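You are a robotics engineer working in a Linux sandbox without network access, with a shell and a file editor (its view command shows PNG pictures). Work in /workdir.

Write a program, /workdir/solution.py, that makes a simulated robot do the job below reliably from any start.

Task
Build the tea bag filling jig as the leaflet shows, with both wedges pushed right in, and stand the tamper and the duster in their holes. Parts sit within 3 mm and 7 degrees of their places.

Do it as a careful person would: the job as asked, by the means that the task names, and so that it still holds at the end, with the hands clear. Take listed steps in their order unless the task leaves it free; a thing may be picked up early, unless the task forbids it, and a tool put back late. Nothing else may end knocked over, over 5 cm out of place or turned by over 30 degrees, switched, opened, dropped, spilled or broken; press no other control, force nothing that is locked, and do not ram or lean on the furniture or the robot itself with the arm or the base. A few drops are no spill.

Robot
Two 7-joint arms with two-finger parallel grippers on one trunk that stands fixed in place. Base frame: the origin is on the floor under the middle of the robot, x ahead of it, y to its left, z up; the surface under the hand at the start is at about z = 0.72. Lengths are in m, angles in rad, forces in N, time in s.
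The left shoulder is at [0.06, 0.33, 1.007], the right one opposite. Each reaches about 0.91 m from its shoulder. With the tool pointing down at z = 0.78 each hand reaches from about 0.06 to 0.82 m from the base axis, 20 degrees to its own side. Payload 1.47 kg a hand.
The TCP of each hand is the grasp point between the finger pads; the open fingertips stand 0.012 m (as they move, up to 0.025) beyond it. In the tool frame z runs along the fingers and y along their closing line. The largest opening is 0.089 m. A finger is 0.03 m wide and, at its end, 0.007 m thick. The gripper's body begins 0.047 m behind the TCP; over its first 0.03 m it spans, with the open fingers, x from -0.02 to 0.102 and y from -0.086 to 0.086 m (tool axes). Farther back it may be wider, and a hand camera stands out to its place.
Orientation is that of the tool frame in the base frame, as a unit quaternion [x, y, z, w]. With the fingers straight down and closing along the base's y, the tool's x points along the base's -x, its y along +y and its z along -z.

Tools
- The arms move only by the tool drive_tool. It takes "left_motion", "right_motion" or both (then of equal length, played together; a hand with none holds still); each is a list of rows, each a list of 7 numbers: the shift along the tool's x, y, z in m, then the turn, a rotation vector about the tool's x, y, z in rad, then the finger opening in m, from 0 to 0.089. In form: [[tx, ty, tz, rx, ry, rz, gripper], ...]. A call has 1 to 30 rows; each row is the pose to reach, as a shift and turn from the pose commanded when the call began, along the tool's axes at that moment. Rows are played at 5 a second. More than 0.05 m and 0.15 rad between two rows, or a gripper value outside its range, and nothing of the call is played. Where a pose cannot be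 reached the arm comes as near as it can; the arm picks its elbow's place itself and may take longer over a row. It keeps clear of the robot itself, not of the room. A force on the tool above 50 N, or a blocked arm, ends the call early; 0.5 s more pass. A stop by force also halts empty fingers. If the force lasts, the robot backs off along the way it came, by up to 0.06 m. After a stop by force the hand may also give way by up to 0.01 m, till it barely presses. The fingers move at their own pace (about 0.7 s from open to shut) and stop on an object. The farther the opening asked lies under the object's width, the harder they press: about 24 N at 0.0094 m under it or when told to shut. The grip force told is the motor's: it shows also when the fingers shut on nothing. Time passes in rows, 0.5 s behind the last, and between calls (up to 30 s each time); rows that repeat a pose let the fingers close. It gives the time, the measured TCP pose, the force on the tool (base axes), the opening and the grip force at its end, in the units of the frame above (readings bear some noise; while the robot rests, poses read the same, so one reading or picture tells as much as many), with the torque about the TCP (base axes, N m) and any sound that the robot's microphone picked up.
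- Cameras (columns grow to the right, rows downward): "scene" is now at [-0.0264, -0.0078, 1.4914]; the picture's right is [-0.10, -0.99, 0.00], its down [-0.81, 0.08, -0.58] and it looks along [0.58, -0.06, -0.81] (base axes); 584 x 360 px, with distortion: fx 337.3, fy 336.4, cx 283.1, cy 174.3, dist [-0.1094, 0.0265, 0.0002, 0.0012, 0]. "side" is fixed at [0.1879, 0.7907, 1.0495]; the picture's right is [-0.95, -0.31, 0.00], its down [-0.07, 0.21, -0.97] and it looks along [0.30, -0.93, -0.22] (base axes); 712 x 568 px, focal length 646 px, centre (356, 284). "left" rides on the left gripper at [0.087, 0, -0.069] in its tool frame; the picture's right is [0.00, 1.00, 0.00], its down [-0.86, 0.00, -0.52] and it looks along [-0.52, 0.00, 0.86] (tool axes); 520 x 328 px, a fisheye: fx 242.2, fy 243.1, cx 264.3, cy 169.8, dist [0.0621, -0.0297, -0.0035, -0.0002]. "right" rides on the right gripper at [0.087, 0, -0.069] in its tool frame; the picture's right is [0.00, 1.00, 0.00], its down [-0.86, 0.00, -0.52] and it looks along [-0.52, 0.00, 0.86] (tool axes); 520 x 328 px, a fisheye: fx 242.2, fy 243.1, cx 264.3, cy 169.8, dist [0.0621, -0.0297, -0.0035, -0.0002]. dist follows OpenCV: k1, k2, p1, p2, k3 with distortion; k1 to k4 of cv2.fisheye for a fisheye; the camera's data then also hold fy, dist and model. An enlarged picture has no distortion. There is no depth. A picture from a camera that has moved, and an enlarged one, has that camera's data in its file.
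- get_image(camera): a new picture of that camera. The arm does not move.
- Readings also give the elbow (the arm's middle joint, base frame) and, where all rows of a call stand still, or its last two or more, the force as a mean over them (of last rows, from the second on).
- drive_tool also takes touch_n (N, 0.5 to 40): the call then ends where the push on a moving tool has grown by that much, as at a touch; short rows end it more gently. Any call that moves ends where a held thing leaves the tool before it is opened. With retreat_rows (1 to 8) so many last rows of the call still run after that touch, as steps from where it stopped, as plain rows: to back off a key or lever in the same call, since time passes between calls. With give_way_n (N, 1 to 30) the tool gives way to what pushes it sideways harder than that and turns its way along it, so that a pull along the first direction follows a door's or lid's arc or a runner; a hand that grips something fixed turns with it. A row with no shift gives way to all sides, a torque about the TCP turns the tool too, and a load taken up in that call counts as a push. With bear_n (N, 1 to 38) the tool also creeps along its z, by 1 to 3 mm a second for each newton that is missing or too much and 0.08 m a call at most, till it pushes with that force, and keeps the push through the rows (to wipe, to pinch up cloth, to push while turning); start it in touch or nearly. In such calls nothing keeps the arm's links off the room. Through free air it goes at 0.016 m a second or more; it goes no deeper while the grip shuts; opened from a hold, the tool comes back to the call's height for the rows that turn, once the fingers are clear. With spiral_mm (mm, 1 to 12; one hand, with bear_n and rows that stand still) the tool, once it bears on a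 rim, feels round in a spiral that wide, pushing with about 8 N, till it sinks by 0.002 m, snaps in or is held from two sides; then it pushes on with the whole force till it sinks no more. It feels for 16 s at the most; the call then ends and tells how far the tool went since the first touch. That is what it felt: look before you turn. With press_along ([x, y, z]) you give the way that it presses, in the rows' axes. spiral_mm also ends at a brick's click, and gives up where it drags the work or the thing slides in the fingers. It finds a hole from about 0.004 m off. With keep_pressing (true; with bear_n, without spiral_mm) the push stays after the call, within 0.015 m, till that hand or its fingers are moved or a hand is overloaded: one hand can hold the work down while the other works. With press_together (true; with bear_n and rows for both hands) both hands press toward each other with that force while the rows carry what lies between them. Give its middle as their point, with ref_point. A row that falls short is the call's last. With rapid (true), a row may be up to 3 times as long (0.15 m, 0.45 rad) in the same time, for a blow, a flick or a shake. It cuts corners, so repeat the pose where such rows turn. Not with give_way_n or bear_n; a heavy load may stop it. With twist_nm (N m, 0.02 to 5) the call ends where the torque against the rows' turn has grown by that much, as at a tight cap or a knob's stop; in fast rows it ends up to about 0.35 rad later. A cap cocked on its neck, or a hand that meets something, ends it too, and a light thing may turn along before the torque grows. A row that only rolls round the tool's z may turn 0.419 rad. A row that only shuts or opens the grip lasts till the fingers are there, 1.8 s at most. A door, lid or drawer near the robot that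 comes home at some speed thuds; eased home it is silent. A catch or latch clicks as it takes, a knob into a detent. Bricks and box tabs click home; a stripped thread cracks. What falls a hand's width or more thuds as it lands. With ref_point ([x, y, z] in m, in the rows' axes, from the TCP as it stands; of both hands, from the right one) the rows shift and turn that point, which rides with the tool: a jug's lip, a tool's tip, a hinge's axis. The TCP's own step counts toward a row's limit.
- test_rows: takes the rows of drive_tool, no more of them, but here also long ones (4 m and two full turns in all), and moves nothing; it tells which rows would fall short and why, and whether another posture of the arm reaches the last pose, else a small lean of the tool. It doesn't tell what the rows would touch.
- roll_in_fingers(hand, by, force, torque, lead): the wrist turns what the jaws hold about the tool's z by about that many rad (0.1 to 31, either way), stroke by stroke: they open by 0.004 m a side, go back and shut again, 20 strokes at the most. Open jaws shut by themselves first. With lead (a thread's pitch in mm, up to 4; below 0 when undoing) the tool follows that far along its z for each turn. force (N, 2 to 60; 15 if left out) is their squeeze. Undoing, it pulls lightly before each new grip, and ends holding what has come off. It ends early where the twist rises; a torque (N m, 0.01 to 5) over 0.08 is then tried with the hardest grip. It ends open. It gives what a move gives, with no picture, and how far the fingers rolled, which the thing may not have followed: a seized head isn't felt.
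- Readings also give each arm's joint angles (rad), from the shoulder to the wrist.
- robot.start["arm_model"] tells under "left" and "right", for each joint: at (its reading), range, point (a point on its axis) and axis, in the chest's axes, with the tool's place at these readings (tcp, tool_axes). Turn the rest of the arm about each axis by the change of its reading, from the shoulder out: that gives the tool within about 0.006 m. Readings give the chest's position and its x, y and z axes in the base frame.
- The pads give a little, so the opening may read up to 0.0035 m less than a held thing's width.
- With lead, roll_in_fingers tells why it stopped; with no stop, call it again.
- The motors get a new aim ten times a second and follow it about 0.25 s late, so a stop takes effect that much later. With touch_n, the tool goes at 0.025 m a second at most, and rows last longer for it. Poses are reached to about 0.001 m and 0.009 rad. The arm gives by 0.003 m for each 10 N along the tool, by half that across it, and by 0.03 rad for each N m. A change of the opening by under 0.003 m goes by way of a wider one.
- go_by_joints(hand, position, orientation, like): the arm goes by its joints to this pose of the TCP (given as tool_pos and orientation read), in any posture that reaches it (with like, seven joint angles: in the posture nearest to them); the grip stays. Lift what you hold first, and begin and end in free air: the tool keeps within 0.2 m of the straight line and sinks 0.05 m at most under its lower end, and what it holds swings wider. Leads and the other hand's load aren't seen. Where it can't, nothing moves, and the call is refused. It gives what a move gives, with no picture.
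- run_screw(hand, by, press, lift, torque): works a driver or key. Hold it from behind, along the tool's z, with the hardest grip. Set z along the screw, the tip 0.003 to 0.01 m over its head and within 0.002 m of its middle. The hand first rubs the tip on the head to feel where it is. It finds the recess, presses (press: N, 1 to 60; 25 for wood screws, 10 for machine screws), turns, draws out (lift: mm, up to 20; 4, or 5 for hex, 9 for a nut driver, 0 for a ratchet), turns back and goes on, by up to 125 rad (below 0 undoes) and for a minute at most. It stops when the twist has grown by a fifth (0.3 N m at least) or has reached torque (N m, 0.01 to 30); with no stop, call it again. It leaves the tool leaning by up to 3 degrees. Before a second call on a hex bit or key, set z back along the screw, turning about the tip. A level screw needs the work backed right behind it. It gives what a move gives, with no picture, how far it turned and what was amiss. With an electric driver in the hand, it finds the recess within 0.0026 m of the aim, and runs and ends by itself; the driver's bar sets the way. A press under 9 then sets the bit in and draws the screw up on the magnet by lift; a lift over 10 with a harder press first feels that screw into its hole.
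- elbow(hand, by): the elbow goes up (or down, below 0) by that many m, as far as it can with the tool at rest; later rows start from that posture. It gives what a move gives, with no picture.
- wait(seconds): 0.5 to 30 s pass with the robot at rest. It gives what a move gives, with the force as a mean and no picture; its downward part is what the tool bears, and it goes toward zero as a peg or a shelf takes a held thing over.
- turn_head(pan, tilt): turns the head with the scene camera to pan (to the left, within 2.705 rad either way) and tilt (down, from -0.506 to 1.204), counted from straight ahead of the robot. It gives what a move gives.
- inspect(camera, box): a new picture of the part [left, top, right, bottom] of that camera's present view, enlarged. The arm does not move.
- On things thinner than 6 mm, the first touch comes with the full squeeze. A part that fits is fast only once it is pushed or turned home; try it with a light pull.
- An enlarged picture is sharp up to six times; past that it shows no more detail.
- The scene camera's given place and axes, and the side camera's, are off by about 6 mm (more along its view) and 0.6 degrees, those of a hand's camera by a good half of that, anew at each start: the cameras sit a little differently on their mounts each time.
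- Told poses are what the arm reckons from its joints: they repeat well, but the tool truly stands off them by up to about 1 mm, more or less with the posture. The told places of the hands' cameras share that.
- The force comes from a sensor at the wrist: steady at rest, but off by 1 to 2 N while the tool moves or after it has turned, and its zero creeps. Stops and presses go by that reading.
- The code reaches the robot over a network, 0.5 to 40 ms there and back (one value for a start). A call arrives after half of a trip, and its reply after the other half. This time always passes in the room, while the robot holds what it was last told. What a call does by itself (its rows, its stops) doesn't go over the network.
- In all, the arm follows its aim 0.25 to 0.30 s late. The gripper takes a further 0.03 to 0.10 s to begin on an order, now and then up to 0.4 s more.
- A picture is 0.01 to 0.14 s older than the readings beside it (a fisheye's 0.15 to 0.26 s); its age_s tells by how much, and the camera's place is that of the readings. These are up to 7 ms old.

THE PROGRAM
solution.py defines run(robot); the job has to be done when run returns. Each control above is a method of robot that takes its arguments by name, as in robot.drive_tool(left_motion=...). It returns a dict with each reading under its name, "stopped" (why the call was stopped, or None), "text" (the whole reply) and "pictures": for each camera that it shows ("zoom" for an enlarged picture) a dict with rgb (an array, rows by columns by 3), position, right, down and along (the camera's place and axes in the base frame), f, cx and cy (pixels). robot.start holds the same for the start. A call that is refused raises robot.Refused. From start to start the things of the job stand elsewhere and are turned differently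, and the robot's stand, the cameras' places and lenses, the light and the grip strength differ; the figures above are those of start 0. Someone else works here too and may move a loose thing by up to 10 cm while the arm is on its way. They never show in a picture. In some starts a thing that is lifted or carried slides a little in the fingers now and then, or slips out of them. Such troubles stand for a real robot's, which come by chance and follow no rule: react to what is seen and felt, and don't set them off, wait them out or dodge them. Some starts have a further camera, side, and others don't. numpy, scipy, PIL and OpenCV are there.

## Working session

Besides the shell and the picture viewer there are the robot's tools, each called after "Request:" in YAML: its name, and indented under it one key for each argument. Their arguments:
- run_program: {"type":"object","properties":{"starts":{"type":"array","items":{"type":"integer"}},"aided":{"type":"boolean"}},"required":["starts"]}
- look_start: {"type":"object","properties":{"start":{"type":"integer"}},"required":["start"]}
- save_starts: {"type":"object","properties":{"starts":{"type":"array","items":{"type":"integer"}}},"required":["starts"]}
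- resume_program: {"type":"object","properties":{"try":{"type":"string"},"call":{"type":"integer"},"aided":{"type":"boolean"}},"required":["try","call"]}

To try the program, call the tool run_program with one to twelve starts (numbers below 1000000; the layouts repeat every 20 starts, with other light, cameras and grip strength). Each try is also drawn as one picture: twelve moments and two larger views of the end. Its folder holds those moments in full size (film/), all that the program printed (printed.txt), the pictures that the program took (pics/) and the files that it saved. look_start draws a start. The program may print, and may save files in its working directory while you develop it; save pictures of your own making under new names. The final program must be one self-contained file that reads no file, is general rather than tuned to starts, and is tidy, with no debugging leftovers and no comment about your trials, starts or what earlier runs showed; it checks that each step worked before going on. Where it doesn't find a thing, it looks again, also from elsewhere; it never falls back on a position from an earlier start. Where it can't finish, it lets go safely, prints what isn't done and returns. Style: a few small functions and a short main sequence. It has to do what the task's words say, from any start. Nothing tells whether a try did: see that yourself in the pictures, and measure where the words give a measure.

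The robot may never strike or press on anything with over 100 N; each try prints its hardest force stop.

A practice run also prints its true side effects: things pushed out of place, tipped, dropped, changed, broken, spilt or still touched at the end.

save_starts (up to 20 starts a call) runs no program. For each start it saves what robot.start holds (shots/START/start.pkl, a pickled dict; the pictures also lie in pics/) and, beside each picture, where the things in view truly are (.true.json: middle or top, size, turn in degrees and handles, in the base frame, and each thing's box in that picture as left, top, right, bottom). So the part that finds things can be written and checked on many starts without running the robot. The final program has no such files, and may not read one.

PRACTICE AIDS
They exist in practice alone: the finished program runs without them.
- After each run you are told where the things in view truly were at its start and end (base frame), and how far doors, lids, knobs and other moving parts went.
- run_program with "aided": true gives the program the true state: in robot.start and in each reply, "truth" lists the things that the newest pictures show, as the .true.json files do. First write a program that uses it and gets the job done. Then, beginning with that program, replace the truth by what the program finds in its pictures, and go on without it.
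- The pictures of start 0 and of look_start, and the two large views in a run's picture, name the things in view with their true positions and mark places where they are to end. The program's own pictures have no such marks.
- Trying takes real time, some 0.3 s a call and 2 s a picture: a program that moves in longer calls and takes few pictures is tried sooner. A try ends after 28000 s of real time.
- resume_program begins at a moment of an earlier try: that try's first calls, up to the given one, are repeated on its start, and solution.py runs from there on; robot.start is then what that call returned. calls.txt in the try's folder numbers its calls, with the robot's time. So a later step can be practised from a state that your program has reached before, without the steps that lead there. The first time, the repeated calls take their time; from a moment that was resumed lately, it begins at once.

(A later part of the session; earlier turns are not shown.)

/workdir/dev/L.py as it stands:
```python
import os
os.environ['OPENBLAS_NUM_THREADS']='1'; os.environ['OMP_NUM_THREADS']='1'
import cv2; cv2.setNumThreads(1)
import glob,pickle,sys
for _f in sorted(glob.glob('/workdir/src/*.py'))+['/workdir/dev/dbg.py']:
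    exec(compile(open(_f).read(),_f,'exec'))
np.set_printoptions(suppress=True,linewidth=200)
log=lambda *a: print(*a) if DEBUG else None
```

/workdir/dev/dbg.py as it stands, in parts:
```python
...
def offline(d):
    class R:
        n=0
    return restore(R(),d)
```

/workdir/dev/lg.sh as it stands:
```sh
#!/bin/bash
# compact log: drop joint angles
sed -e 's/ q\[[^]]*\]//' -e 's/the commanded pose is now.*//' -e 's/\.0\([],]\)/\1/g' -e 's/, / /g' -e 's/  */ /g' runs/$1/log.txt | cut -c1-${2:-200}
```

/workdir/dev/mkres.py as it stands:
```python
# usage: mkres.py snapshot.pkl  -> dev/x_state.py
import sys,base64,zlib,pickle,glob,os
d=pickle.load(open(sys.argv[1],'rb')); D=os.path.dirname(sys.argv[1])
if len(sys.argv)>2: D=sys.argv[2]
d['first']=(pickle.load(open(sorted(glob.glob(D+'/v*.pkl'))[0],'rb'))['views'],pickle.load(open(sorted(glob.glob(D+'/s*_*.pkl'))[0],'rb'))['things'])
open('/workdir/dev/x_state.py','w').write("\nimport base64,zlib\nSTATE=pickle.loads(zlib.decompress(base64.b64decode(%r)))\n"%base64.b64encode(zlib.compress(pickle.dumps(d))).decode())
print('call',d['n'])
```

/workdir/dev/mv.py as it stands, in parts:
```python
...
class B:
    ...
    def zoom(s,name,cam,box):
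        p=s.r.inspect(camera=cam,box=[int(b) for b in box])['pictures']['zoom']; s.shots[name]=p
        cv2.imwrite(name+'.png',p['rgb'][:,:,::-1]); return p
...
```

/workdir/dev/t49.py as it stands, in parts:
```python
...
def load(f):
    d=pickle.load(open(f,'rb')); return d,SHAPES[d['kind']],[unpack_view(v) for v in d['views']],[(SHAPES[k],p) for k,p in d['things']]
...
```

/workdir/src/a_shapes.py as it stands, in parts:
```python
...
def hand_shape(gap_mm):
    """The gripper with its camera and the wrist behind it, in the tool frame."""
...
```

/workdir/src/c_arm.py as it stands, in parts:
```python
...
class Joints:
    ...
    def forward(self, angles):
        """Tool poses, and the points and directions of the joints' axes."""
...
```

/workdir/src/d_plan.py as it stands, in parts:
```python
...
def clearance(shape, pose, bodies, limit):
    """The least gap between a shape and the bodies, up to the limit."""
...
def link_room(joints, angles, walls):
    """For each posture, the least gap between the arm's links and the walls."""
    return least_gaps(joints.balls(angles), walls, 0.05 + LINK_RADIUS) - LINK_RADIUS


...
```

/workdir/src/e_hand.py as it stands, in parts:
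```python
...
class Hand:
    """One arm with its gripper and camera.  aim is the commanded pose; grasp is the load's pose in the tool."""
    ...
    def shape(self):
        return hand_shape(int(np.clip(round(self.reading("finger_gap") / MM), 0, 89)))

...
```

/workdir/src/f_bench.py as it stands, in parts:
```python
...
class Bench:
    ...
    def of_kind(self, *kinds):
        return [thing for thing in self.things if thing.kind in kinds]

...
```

View /workdir/v/a.png

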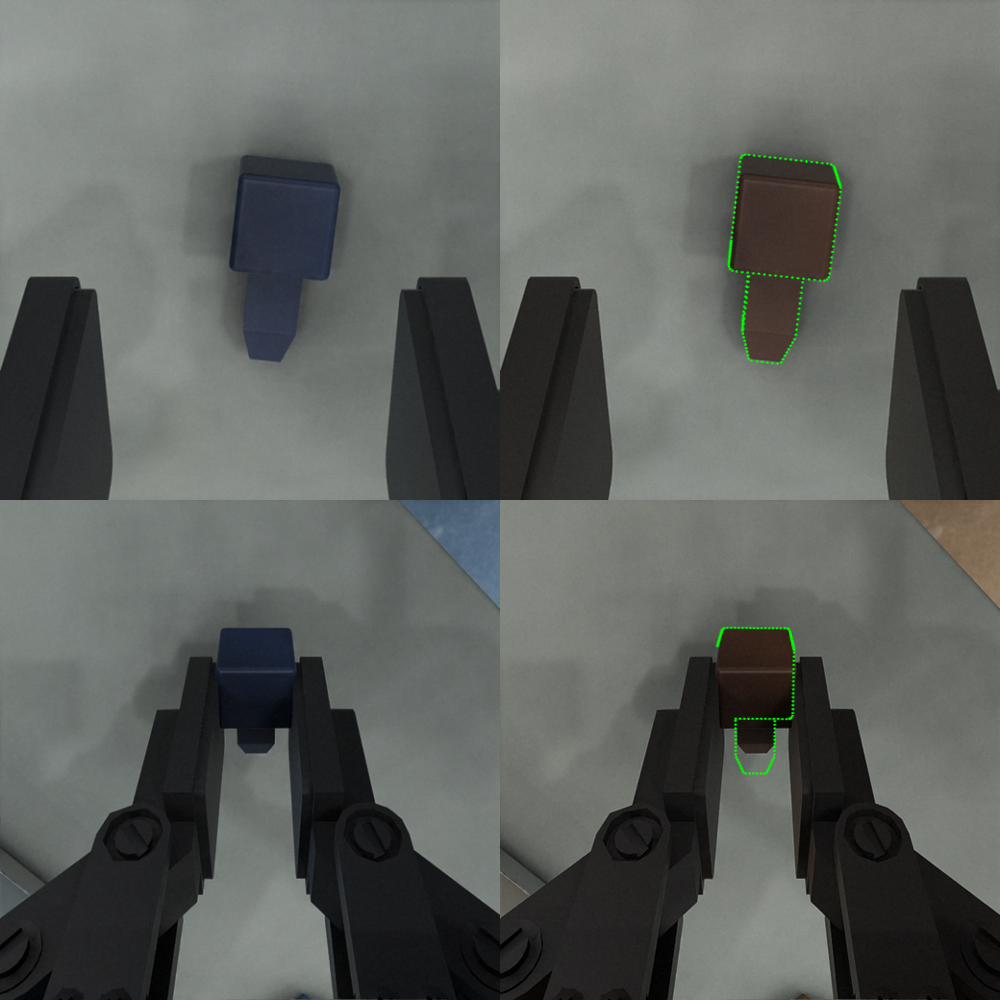

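```bash
cd /workdir; ls runs/031_start136/film | tr '\n' ' '; dev/lg.sh 031_start136 150 | sed -n 215,277p | grep -v "^ reg" | cut -c1-140; python - <<'E'
import json,glob
out=[]
for f in sorted(glob.glob('/workdir/runs/031_start136/pics/*.json')):
    n=f.split('/')[-1]
    if 180<=int(n[:3])<=290:
        d=json.load(open(f)); out.append((n[:-5],[round(x,2) for x in d['position']],round(d['f'])))
print(out)
E
```

```text
00_0s.png 01_50s.png 02_123s.png 03_180s.png 04_253s.png 05_359s.png 06_576s.png 07_811s.png 08_1057s.png 09_1278s.png 10_1508s.png 11_1732s.png  #198 351s r drive [0 0 0 0 0 0 20] -> [659.1 -24.7 843.7] F[0.2 0.1 -0.5] g20.5 
 #199 353s r drive [0.5 -0.2 -80 0 -0 0 20] -> [659.2 -25.2 922.9] F[-0.2 -0.2 -0.3] g20.5 
 seated [-0.3 -0.7 -1.5] [0.05 0.16 0.08] 0.9 0.82
PLAN bar bar right 1.37 [-108.8 13.4 -0.2] [-2.000e-02 2.000e-02 8.917e+01] [ 20. -0. 103.] [ 0. 0. 90.]
 #203 359s r drive [0 0 0 0 0 0 63] -> [659.2 -25.1 922.9] F[-0.1 -0.3 -0.2] g62.4 
 #204 365s r go_by -> [530.4 -147.9 856.4] F[-0.1 -0.5 -0.5] g62.4 
 #205 366s r drive [-7 -0 39.4 0 0 0 63] -> [530.7 -147.9 816.6] F[-0.1 -0.4 -0.3] g62.4 
pick bar right moved [ 1.9 0.9 -0.5] [-0.02 0.12 -0.12] 0.95 0.8
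 #208 371s r drive [-14.1 1.3 69.1 1.6 4.2 1.4 63] {'touch_n': 5} -> [528.9 -146.2 746.7] F[0.5 0.2 -0.1] g62.4 
 #209 373s r drive [0 0 0 0 0 0 42] -> [528.8 -146.1 746.5] F[0 -0.1 -0.1] g54.1 
 #210 374s r drive [17.8 -0.2 -98.4 0 -0 -0 42] -> [528.7 -146 846.1] F[0.2 -0.1 -1.3] g54.1 
 #211 376s r go_by -> [658.8 -161.8 952.3] F[0.1 0.1 -1.6] g54.1 
 #212 378s r drive [-6.9 0 39.4 -0 0 0 42] {'touch_n': 8} -> [658.6 -161.7 912.5] F[0 0.3 -0.7] g54.1 
 held [ 1. 0.6 -1.2] [-0.3 -0.13 0.19] 0.78 0.93
 vs seat [-0.9 1.1 64.1] [ 0.28 0.1 -0.06]
 #216 383s r drive [-4.8 -1 22.6 4.9 -1.7 -0.3 42] {'touch_n': 6} -> [660.2 -160.7 890.1] F[0.5 -0.5 -0.7] g54.1 
 held [-0.2 -0.5 0.3] [0.01 0.04 0.09] 0.68 0.93
 vs seat [ 0. -0.9 40.5] [-0.16 -0.28 -0.19]
 #220 387s r drive [-1.1 0.9 5.4 -2.2 4.8 -3.8 42] {'touch_n': 6} -> [659.1 -160.8 884.2] F[-0.1 0.5 -1.1] g54.1 
 #221 389s r drive [-1.3 0.2 8 -0.9 -5.2 -2.3 42] {'touch_n': 6} -> [659.1 -160.4 875.9] F[0 -0.1 -1.5] g54.1 
 #222 392s r drive [-5.5 0.2 34.4 6.9 6.3 5.5 42] {'touch_n': 6} -> [659.2 -160.7 850.3] F[-0.4 0.3 -0.3] g54.1 stopped in row 12 (right han
 #223 393s r drive [0 0 0 0 0 0 60] -> [659 -161.6 850.5] F[-0.5 0.3 -0.5] g59.7 
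 #224 395s r drive [14.4 -0.2 -78.7 0 0 0 60] -> [658.3 -161.5 929.9] F[0.2 0.2 -0.7] g59.7 
 seated [-0.8 -0.1 0.9] [ 0.2 -0.07 0.03] 0.9 0.9
PLAN wedge wedge right 2.27 [-177.2 124.4 -0. ] [-2.0000e-02 -1.0000e-02 -1.4439e+02] [ 20. -145.5 115. ] [ 0. 0. -90.]
 #228 400s r drive [0 0 0 0 0 0 34] -> [658.3 -161.5 929.9] F[-0.1 0 -0.2] g33.7 
 #229 403s r go_by -> [445.1 -52.1 818.3] F[0 -0.1 -0.5] g33.7 
pick wedge right moved [ 0.2 -1.2 -1.5] [ 0.05 -0.05 -0.46] 0.85 1.0
 #232 409s r drive [-0.4 -1.3 71.5 0.3 1.3 10.5 34] {'touch_n': 5} -> [443.7 -51.6 746.1] F[0.1 0 0.6] g33.7 
 #233 410s r drive [0 0 0 0 0 0 6] -> [444.8 -52.1 746.1] F[-0.1 -0.1 0.5] g18.2 
 #234 411s r drive [0.1 -0 -80 -0 -0 -0 6] -> [444.5 -51.5 826.5] F[-0.2 -0.3 -0.3] g18.2 
 #235 414s r go_by -> [659.3 -355.1 928.4] F[0.2 0.9 0.6] g18.2 
 #236 416s r drive [0 -0 40 0 0 0 6] {'touch_n': 8} -> [658.5 -354.8 887.8] F[-0.4 -0.5 -0.3] g18.2 
 held [-0.6 0.3 -0.4] [-0. 0.01 -0. ] 0.78 0.67
 vs seat [24.8 -0.4 25.6] [ 0.03 -0.06 0. ]
 #240 420s r drive [0.8 0.5 18.6 0.6 1 0 6] {'touch_n': 3} -> [659.3 -353.9 869.3] F[-0.2 0 -0.3] g18.2 
 held [-0.2 -0.5 -0.1] [ 0.04 -0.11 -0.06] 0.74 0.53
 vs seat [24.4 -0.3 6.8] [-0.01 -0.2 0.02]
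 #244 425s r drive [0.2 0.3 10.9 -0.1 3.5 0.4 6] {'touch_n': 2} -> [659.4 -353.4 861.3] F[-0.3 -0.3 0.9] g18.2 stopped in row 6 (right hand)
 #245 426s r drive [-0.2 0.1 -0.6 1.3 -6.4 0.4 6] -> [659.5 -353.4 861.6] F[-0.2 0.2 0.7] g18.2 
 #246 427s r drive [11.3 -0 -0.3 -0.1 3.5 -1 6] {'touch_n': 3} -> [659.7 -342.4 862.6] F[0.3 -0.3 -0.4] g18.2 
 held [0.6 0.1 0.4] [-0.01 0.09 0. ] 0.99 0.14
 vs seat [12.2 0.4 -0.2] [ 0. -0.15 -0.07]
 #250 431s r drive [0 0 0 0 0 0 24] -> [659.6 -342.3 862.5] F[0 -0.3 -0.2] g24.1 
 #251 432s r drive [0.3 0 -80 0 0 0 24] -> [660.3 -342.7 942.1] F[-0.1 0.6 -0.6] g24.1 
 seated [12. 0.5 -1.1] [ 0.01 0.07 -0.09] 0.87 0.53
PLAN wedge wedge left 3.59 [-175.1 316.7 -0. ] [-1.000e-02 -1.000e-02 -9.313e+01] [-170. 130. 0.] [ 0. 0. -179.99]
[('184_zoom', [0.66, -0.54, 0.98], 726), ('192_zoom', [0.74, -0.3, 0.96], 401), ('193_zoom', [-0.03, -0.01, 1.49], 1361), ('196_zoom', [0.75, -0.3, 0.94], 364), ('197_zoom', [-0.03, -0.01, 1.49], 1394), ('205_zoom', [0.75, -0.3, 0.99], 571), ('206_zoom', [-0.03, -0.01, 1.49], 1394), ('210_zoom', [0.51, -0.31, 0.98], 721), ('218_zoom', [0.57, -0.02, 0.96], 402), ('219_zoom', [-0.03, -0.01, 1.49], 1357), ('222_zoom', [0.57, -0.02, 0.94], 370), ('223_zoom', [-0.03, -0.01, 1.49], 1388), ('230_zoom', [0.57, -0.03, 0.99], 576), ('231_zoom', [-0.03, -0.01, 1.49], 1388), ('237_zoom', [0.53, -0.22, 0.9], 323), ('245_zoom', [0.66, -0.23, 1.0], 311), ('246_zoom', [-0.03, -0.01, 1.49], 1159), ('249_zoom', [0.66, -0.23, 0.97], 302), ('250_zoom', [-0.03, -0.01, 1.49], 1161), ('257_zoom', [0.66, -0.23, 1.01], 315), ('258_zoom', [-0.03, -0.01, 1.49], 1161), ('263_zoom', [0.52, -0.0, 0.89], 955), ('270_zoom', [0.66, -0.27, 0.96], 366), ('271_zoom', [-0.03, -0.01, 1.49], 1956), ('274_zoom', [0.66, -0.27, 0.94], 267), ('275_zoom',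 [-0.03, -0.01, 1.49], 1956), ('281_zoom', [0.66, -0.25, 0.93], 249), ('282_zoom', [-0.03, -0.01, 1.49], 1956), ('286_zoom', [0.66, -0.25, 1.01], 659), ('287_zoom', [-0.03, -0.01, 1.49], 1956)]
```

```bash
cd /workdir; python - <<'E'
import cv2,numpy as np,glob,json
D='/workdir/runs/031_start136/'
def fitto(im,w,h):
    z=min(w/im.shape[1],h/im.shape[0]); im=cv2.resize(im,None,fx=z,fy=z,interpolation=cv2.INTER_CUBIC); o=np.zeros((h,w,3),np.uint8); o[:im.shape[0],:im.shape[1]]=im[:h,:w]; return o
a=[]
for f in ('04_253s','05_359s','06_576s'):
    im=cv2.imread(D+'film/'+f+'.png'); H,W=im.shape[:2]; a.append(fitto(im[int(.22*H):int(.72*H),int(.18*W):int(.55*W)],440,380))
names=[f.split('/')[-1] for f in sorted(glob.glob(D+'pics/*zoom.png')) if 286<int(f.split('/')[-1][:3])<330]
print(names[:8])
b=[fitto(cv2.imread(D+'pics/'+n),440,380) for n in ('237_zoom.png','263_zoom.png',names[0])]
cv2.imwrite('/workdir/v/a.png',np.vstack([np.hstack(a),np.hstack(b)]))
E
```

```text
['287_zoom.png', '294_zoom.png', '302_zoom.png', '311_zoom.png', '312_zoom.png', '313_zoom.png', '316_zoom.png', '319_zoom.png']
```

View /workdir/v/a.png

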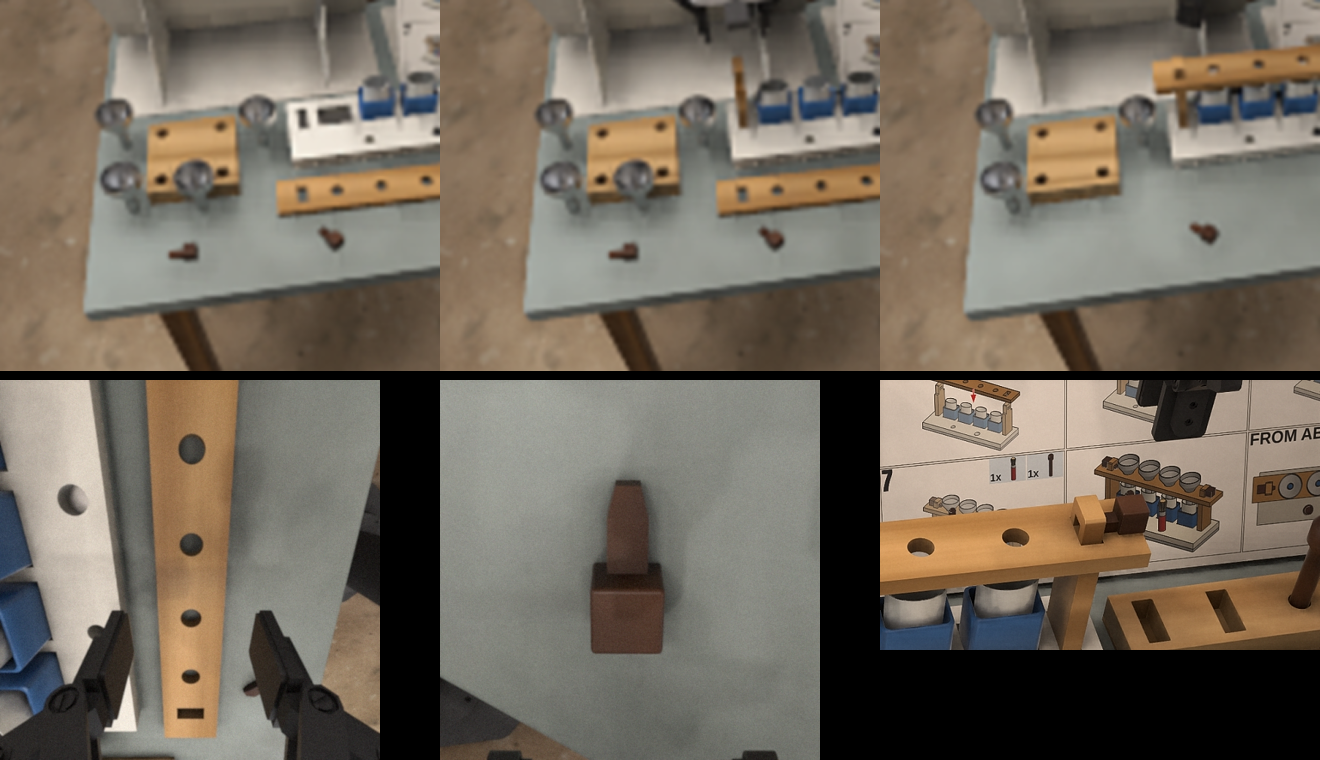

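```bash
cd /workdir; grep -A12 "^PLAN wedge wedge left 3" runs/028_start96/log.txt | cut -c1-230; echo; grep -A10 "^PLAN wedge wedge left 3" runs/031_start136/log.txt | cut -c1-230; ls runs/031_start136 | grep "^s2"; cat dev/build.sh
```

```text
PLAN wedge wedge left 3.69 [-1.750e+02  3.177e+02 -3.000e-01] [ -0.12  -0.16 -93.15] [-1.701e+02  1.301e+02  1.000e-01] [4.0000e-02 1.0000e-02 1.7991e+02]
   #298 495s l drive [0.0, 0.0, 0.0, 0.0, 0.0, 0.0, 34.0]  -> [259.8, 380.1, 1059.9] F[-0.3, -0.4, -0.4] g33.6 q[-0.23, -0.96, -0.01, 2.5, -0.01, 1.6, -0.23] 
   #299 498s r go_by   -> [259.2, -439.5, 1060.3] F[-0.1, 0.1, 0.7] g24.0 q[-0.5, -0.88, -0.0, 2.47, -0.0, 1.55, -0.5] 
   #300 500s l go_by   -> [465.1, 159.4, 840.4] F[-0.4, -0.2, -0.3] g33.6 q[0.22, 0.07, 0.06, 2.4, 0.56, 0.67, -1.78] 
   #301 501s l drive [-6.9, 0.0, 18.8, 0.0, -0.0, -0.0, 34.0]  -> [465.6, 159.4, 820.3] F[-0.2, -0.4, -0.1] g33.6 q[0.22, 0.12, 0.07, 2.4, 0.6, 0.62, -1.82] 
pick wedge left moved [-1.5 -0.4 -0.7] [ 0.07 -0.08 -0.32] 0.92 0.93
   #304 506s l drive [-25.6, 0.4, 66.1, -1.1, 0.8, 7.5, 34.0] {'touch_n': 5} -> [464.8, 160.7, 749.3] F[0.0, -0.1, 0.1] g33.6 q[0.24, 0.32, 0.08, 2.38, 0.76, 0.47, -2.01] 
   #305 507s l drive [0.0, 0.0, 0.0, 0.0, 0.0, 0.0, 6.0]  -> [464.8, 160.7, 749.5] F[-0.1, -0.1, 0.5] g18.0 q[0.24, 0.32, 0.08, 2.38, 0.76, 0.47, -2.01] 
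   #306 509s l drive [27.6, -0.2, -75.1, -0.0, -0.0, 0.0, 6.0]  -> [464.5, 160.6, 829.8] F[0.0, -0.1, 0.0] g18.0 q[0.26, 0.1, 0.02, 2.4, 0.58, 0.65, -1.81] 
   #307 510s l go_by   -> [476.7, -35.1, 820.5] F[-0.6, -0.1, -0.2] g18.0 q[0.65, 0.66, -0.02, 1.51, 0.22, 1.26, -2.61] 
   #308 512s l drive [-13.7, 0.0, 37.6, -0.0, 0.0, 0.0, 6.0] {'touch_n': 8} -> [476.8, -35.2, 780.6] F[-0.1, -0.2, 0.0] g18.0 q[0.64, 0.72, -0.0, 1.53, 0.22, 1.18, -2.62] 
  held [0.3 1.2 0.3] [-0.24  0.99 -0.08] 0.88 0.67
   #311 516s l drive [-13.4, -1.1, 35.3, 5.8, -14.0, 3.8, 6.0] {'touch_n': 3} -> [477.5, -36.0, 749.5] F[-0.1, 0.5, 1.2] g18.0 q[0.64, 0.77, 0.01, 1.55, 0.22, 1.1, -2.63] stopped in row 2 (left hand): the force on the tool changed

PLAN wedge wedge left 3.59 [-175.1  316.7   -0. ] [-1.000e-02 -1.000e-02 -9.313e+01] [-170.  130.    0.] [   0.      0.   -179.99]
   #255 443s l drive [0.0, 0.0, 0.0, 0.0, 0.0, 0.0, 34.0]  -> [260.1, 379.6, 1060.2] F[0.0, 0.1, -0.5] g33.7 q[-0.23, -0.96, -0.01, 2.5, -0.01, 1.6, -0.23] 
   #256 445s r go_by   -> [259.1, -440.2, 1059.2] F[0.3, 0.5, 0.3] g24.1 q[-0.51, -0.88, 0.0, 2.47, 0.0, 1.55, -0.51] 
   #257 448s l go_by   -> [464.7, 158.1, 842.6] F[0.1, 0.3, -0.2] g33.7 q[0.24, 0.07, 0.04, 2.39, 0.56, 0.68, -1.77] 
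   #258 448s l drive [-6.8, 0.0, 18.8, 0.0, 0.0, -0.0, 34.0]  -> [464.2, 158.2, 822.4] F[-0.2, 0.3, -0.7] g33.7 q[0.24, 0.11, 0.05, 2.4, 0.59, 0.63, -1.82] 
pick wedge left moved [-7.3 -5.5 -1. ] [-0.02  0.14 -6.06] 0.87 0.89
   #261 454s l drive [-31.0, 4.6, 64.5, -36.5, -4.3, 102.5, 34.0] {'touch_n': 5} -> [459.7, 165.3, 751.0] F[0.1, -0.1, -0.2] g33.7 q[0.2, 0.31, 0.1, 2.38, 0.69, 0.51, -2.06] 
   #262 455s l drive [0.0, 0.0, 0.0, 0.0, 0.0, 0.0, 6.0]  -> [459.8, 165.3, 751.3] F[0.1, -0.1, 0.5] g18.2 q[0.2, 0.31, 0.1, 2.38, 0.69, 0.51, -2.06] 
   #263 456s l drive [27.0, -0.1, -75.3, 0.0, 0.0, 0.0, 6.0]  -> [460.1, 166.2, 830.9] F[-0.3, 0.0, -0.3] g18.2 q[0.21, 0.09, 0.06, 2.39, 0.54, 0.7, -1.9] 
   #264 458s l go_by   -> [475.3, -35.3, 822.1] F[-0.5, 0.1, -0.2] g18.2 q[0.64, 0.65, -0.0, 1.52, 0.22, 1.25, -2.6] 
   #265 460s l drive [-13.7, 0.0, 37.6, -0.0, 0.0, 0.0, 6.0] {'touch_n': 8} -> [476.1, -35.7, 801.1] F[0.1, -0.1, -0.3] g18.2 q[0.64, 0.69, 0.0, 1.53, 0.22, 1.21, -2.6] stopped in row 2 (left hand): the force on the tool changed b
s202_bar.pkl
s227_wedge.pkl
s254_wedge.pkl
#!/bin/bash
cd /workdir
if [ $# -eq 0 ]; then cat src/*.py | grep -v '#dev$' > solution.py; else cat src/*.py > solution.py; fi
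for f in "$@"; do cat dev/$f.py >> solution.py; done
python -c "import ast;ast.parse(open('solution.py').read())"; wc -l solution.py
```

```bash
cd /workdir; python dev/mkres.py runs/031_start136/s227_wedge.pkl; cat > dev/x_probe.py <<'E'

_call=Hand.call
class Done(BaseException): pass
def _c(self,control,aim=None,**a):
    r=_call(self,control,aim,**a)
    if control in('go_by_joints',) or (control=='drive_tool' and self.name=='left'):
        p=self.robot._r.inspect(camera='scene',box=[120,90,320,260])['pictures']['zoom']
        cv2.imwrite(f'probe{self.robot.n:03d}.jpg',p['rgb'][...,::-1])
    if self.robot.n>=267: raise Done
    return r
Hand.call=_c
_run=run
def run(robot):
    try: _run(robot)
    except Done: pass
E
dev/build.sh dbg x_state x_probe
```

```text
call 227
2180 solution.py
```

Request:
resume_program:
  try: "031_start136"
  call: 227

```text
start 136: the program ran to its end; ended at 457 s after 52 calls; force stops 0; side effects: tf funnel2 on the floor; tf wedge1 is still touched; picture: runs/032_start136/film.png
truly, at the start (base frame, m): jig base middle [0.64, -0.165, 0.732], turned -90.0 degrees; bag holder middle [0.453, -0.323, 0.757], turned 162.0 degrees; bag holder middle [0.481, -0.538, 0.757], turned 140.0 degrees; bag holder middle [0.547, -0.429, 0.757], turned -136.0 degrees; bag holder middle [0.574, -0.568, 0.757], turned -15.0 degrees; upright middle [0.582, -0.517, 0.783], turned -106.0 degrees; upright middle [0.477, -0.393, 0.783], turned -23.0 degrees; funnel bar middle [0.531, -0.151, 0.726], turned 89.0 degrees; locking wedge middle [0.462, -0.04, 0.729], turned -145.0 degrees; locking wedge middle [0.465, 0.153, 0.729], turned -93.0 degrees; leaf funnel middle [0.548, 0.22, 0.757], turned 140.0 degrees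; leaf funnel middle [0.666, 0.236, 0.757], turned -45.0 degrees; leaf funnel middle [0.537, 0.125, 0.757], turned -58.0 degrees; leaf funnel middle [0.64, 0.037, 0.757], turned -88.0 degrees; leaf tamper middle [0.664, -0.478, 0.771], turned -88.0 degrees; leaf duster middle [0.665, -0.533, 0.772], turned -88.0 degrees
truly, at the end (base frame, m): jig base middle [0.64, -0.165, 0.732], turned -90.0 degrees; bag holder middle [0.659, -0.196, 0.765], turned -90.0 degrees; bag holder middle [0.66, -0.258, 0.765], turned 90.0 degrees; bag holder middle [0.66, -0.134, 0.765], turned -90.0 degrees; bag holder middle [0.66, -0.072, 0.765], turned 90.0 degrees; upright middle [0.66, -0.305, 0.791], turned -90.0 degrees; upright middle [0.66, -0.025, 0.791], turned 90.0 degrees; funnel bar middle [0.66, -0.166, 0.83], turned 90.0 degrees; locking wedge middle [0.66, -0.323, 0.845], turned -90.0 degrees; locking wedge middle [0.47, -0.034, 0.761], turned -135.0 degrees; leaf funnel middle [0.548, 0.22, 0.757], turned 140.0 degrees; leaf funnel middle [0.666, 0.236, 0.757], turned -45.0 degrees; leaf funnel middle [0.722, -0.241, 0.044], turned 157.0 degrees; leaf funnel middle [0.64, 0.037, 0.757], turned -88.0 degrees; leaf tamper middle [0.664, -0.478, 0.771], turned -88.0 degrees; leaf duster middle [0.665, -0.533, 0.772], turned -88.0 degrees
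Setback: the left hand was stopped on its way (stopped in row 2 (left hand): the force on the tool changed by as much as was asked; the commanded pose now lies on the row's line, as far along as the tool got).
```

```bash
cd /workdir; dev/build.sh dbg; python - <<'E'
import cv2,numpy as np,glob
fs=sorted(glob.glob('/workdir/runs/032_start136/probe*.jpg')); print([f[-7:-4] for f in fs])
ims=[]
for f in fs[:12]:
    im=cv2.resize(cv2.imread(f),(330,280),interpolation=cv2.INTER_AREA); cv2.putText(im,f[-7:-4],(5,20),0,0.7,(0,255,255),2); ims.append(im)
while len(ims)%4: ims.append(0*ims[0])
cv2.imwrite('/workdir/v/a.png',np.vstack([np.hstack(ims[i:i+4]) for i in range(0,len(ims),4)]))
E
dev/lg.sh 032_start136 150 | grep "#2[56]\|pick" | cut -c1-130
```

```text
2162 solution.py
['229', '235', '255', '256', '257', '258', '261', '262', '263', '264', '265', '266']
pick wedge right moved [ 0.3 -1.1 -1.4] [ 0.06 -0.05 -0.43] 0.86 1.0
 #250 428s r drive [0 0 0 0 0 0 24] -> [659.3 -343.9 862.8] F[0 -0.2 0] g24.1 
 #251 430s r drive [-0 -0.1 -80 -0 -0 0 24] -> [659.1 -343.6 943] F[-0.2 0.1 -0.3] g24.1 
 #255 437s l drive [0 0 0 0 0 0 34] -> [260.2 379.8 1060.1] F[-0.1 -0.1 -0.5] g33.7 
 #256 439s r go_by -> [259.4 -440.5 1059.3] F[-0.3 0 0.1] g24.1 
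 #257 442s l go_by -> [464.3 157.9 842.4] F[0.1 0 -0.2] g33.7 
 #258 443s l drive [-6.8 0 18.8 0 0 -0 34] -> [464 158.2 822.9] F[0.1 0.1 -0.1] g33.7 
pick wedge left moved [-7.4 -5.5 -1.1] [-0.01 0.13 -6.07] 0.88 0.89
 #261 448s l drive [-31.3 4.5 65 -35.8 -1.1 98.6 34] {'touch_n': 5} -> [460.4 166 750.2] F[0.1 0.2 -0.1] g33.7 
 #262 449s l drive [0 0 0 0 0 0 6] -> [460.4 165.6 750.4] F[0 -0.2 0.1] g18.2 
 #263 451s l drive [27.3 -0 -75.2 -0 0 0 6] -> [460.3 165.7 830.9] F[-0.2 0 -0.1] g18.2 
 #264 453s l go_by -> [476 -35.3 822.2] F[-0.3 0 -0.3] g18.2 
 #265 455s l drive [-13.7 0 37.6 -0 0 0 6] {'touch_n': 8} -> [476.2 -35.9 800.8] F[0 -0.2 0.7] g18.2 stopped in row 2 (left hand):
 #266 456s l go_by -> [473.5 -30 782.2] F[-0.3 -0.1 -0.1] g18.2 
```

View /workdir/v/a.png

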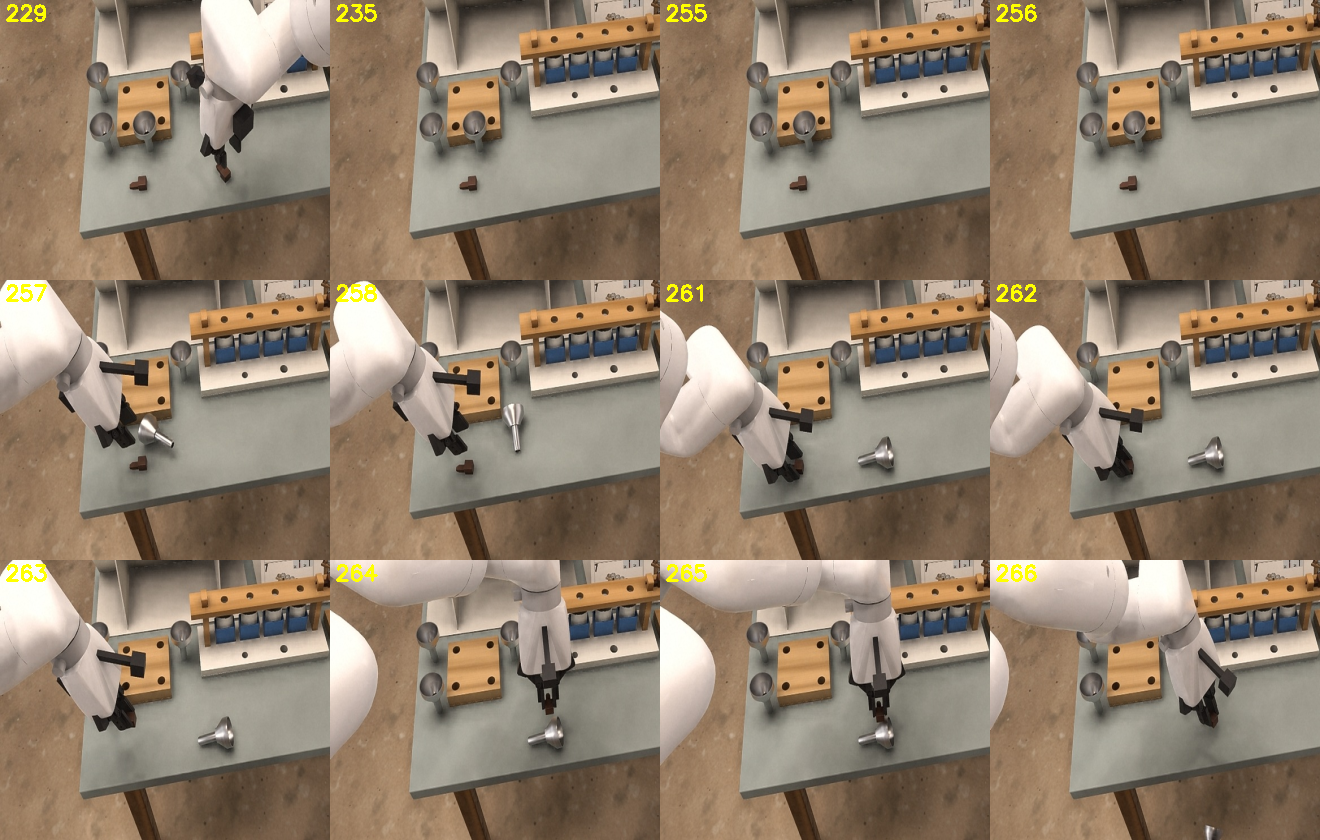

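```bash
cd /workdir; cat > dev/t64.py <<'E'
exec(open('/workdir/dev/L.py').read())
b=offline(pickle.load(open('/workdir/runs/031_start136/s254_wedge.pkl','rb'))); h=b.hands[1]
q0,q1=np.array([-0.23,-0.96,-0.01,2.5,-0.01,1.6,-0.23]),np.array([0.24,0.07,0.04,2.39,0.56,0.68,-1.77])
fs=b.of_kind('funnel'); print([np.round(f.middle*1000).tolist() for f in fs])
for s in np.linspace(0.4,1,13):
    q=q0+(q1-q0)*s; P=h.joints.forward(q[None])[0][0]
    print(round(s,2),np.round(P[:3,3]*1000),[round(clearance(hand_shape(34),P,[f.body],0.2)*1000) for f in fs], np.round(link_room(h.joints,q[None],[f.body for f in fs])*1000))
E
python dev/t64.py; for s in 121 122; do dev/lg.sh 031_start$s 170 | grep -B8 -A60 "SETBACK" | grep "PLAN\|adopt\|SETBACK\|pick\|go_by" | grep -v "g88" | head -9; done
```

```text
[[639.0, 36.0, 758.0], [664.0, 235.0, 758.0], [547.0, 220.0, 758.0], [537.0, 125.0, 758.0]]
0.4 [ 380.  296. 1002.] [200, 200, 176, 187] [50.]
0.45 [392. 284. 992.] [200, 200, 166, 172] [50.]
0.5 [403. 272. 982.] [200, 167, 155, 160] [50.]
0.55 [413. 259. 970.] [200, 164, 144, 148] [50.]
0.6 [423. 247. 959.] [200, 170, 132, 136] [50.]
0.65 [431. 235. 946.] [159, 170, 100, 122] [50.]
0.7 [439. 223. 933.] [158, 157, 92, 109] [50.]
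0.75 [446. 212. 919.] [139, 146, 82, 95] [50.]
0.8 [452. 200. 905.] [124, 134, 67, 81] [50.]
0.85 [457. 189. 890.] [116, 124, 52, 66] [50.]
0.9 [460. 179. 874.] [113, 114, 44, 52] [50.]
0.95 [463. 169. 858.] [118, 112, 41, 38] [50.]
1.0 [465. 160. 841.] [121, 106, 41, 26] [50.]
PLAN funnel funnel right 0.37 [-193.2 135.5 -0. ] [-7.0000e-02 -1.0000e-01 1.3364e+02] [ 20. -31. 72.] [ 0. 0. 105.]
 #329 532s r go_by -> [397 20.5 867.9] F[0 0 -0.1] g68.0 
pick funnel right moved [ 0.7 0.9 -0.6] [ 0.1 -0.08 0.34] 0.95 0.77
SETBACK the fingers did not close on the funnel
 #338 547s r go_by -> [259.6 -440.1 1059.7] F[0.1 0.2 0.1] g62.0 
 adopt funnel 1.58 10 [-186.3 254.4 7.5] [ 59.07 55.8 -78.99]
PLAN funnel funnel right 2.89 [-186.3 254.4 7.5] [ 60.51 -49.23 61.05] [ 20. -31. 72.] [-0. 0. 90.]
 #375 623s r go_by -> [402.3 63.4 829.1] F[0 -0.3 0] g68.0 
pick funnel right moved [-0.4 1.6 -0.7] [0.31 0.06 0.07] 0.91 0.73
PLAN funnel funnel left 0.01 [-183.3 150.4 0.2] [ 4.000e-02 -4.000e-02 6.062e+01] [20. 31. 72.] [ 0. 0. 60.]
 #392 659s l go_by -> [406.4 135 868.1] F[0 0.1 0.1] g68.1 
pick funnel left moved [ 0.2 14.7 -1.8] [-5.65 4.31 -3.72] 0.27 0.85
SETBACK the funnel is not where it was
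 #396 664s l go_by -> [259.9 380.1 1059.7] F[-0.1 0.1 0] g68.1 
 adopt funnel 1.48 10 [-187. 259.7 7.1] [ 55.23 58.22 -73.78]
PLAN funnel funnel left 2.67 [-187. 259.7 7.1] [ 63.83 -46.36 66.31] [20. 31. 72.] [-0. 0. 90.]
 #437 752s l go_by -> [409.6 168.7 830.5] F[-1 0.1 0.3] g68.1 
pick funnel left moved [-0.3 0.3 0.1] [0.34 0.15 0.13] 0.93 0.74
```

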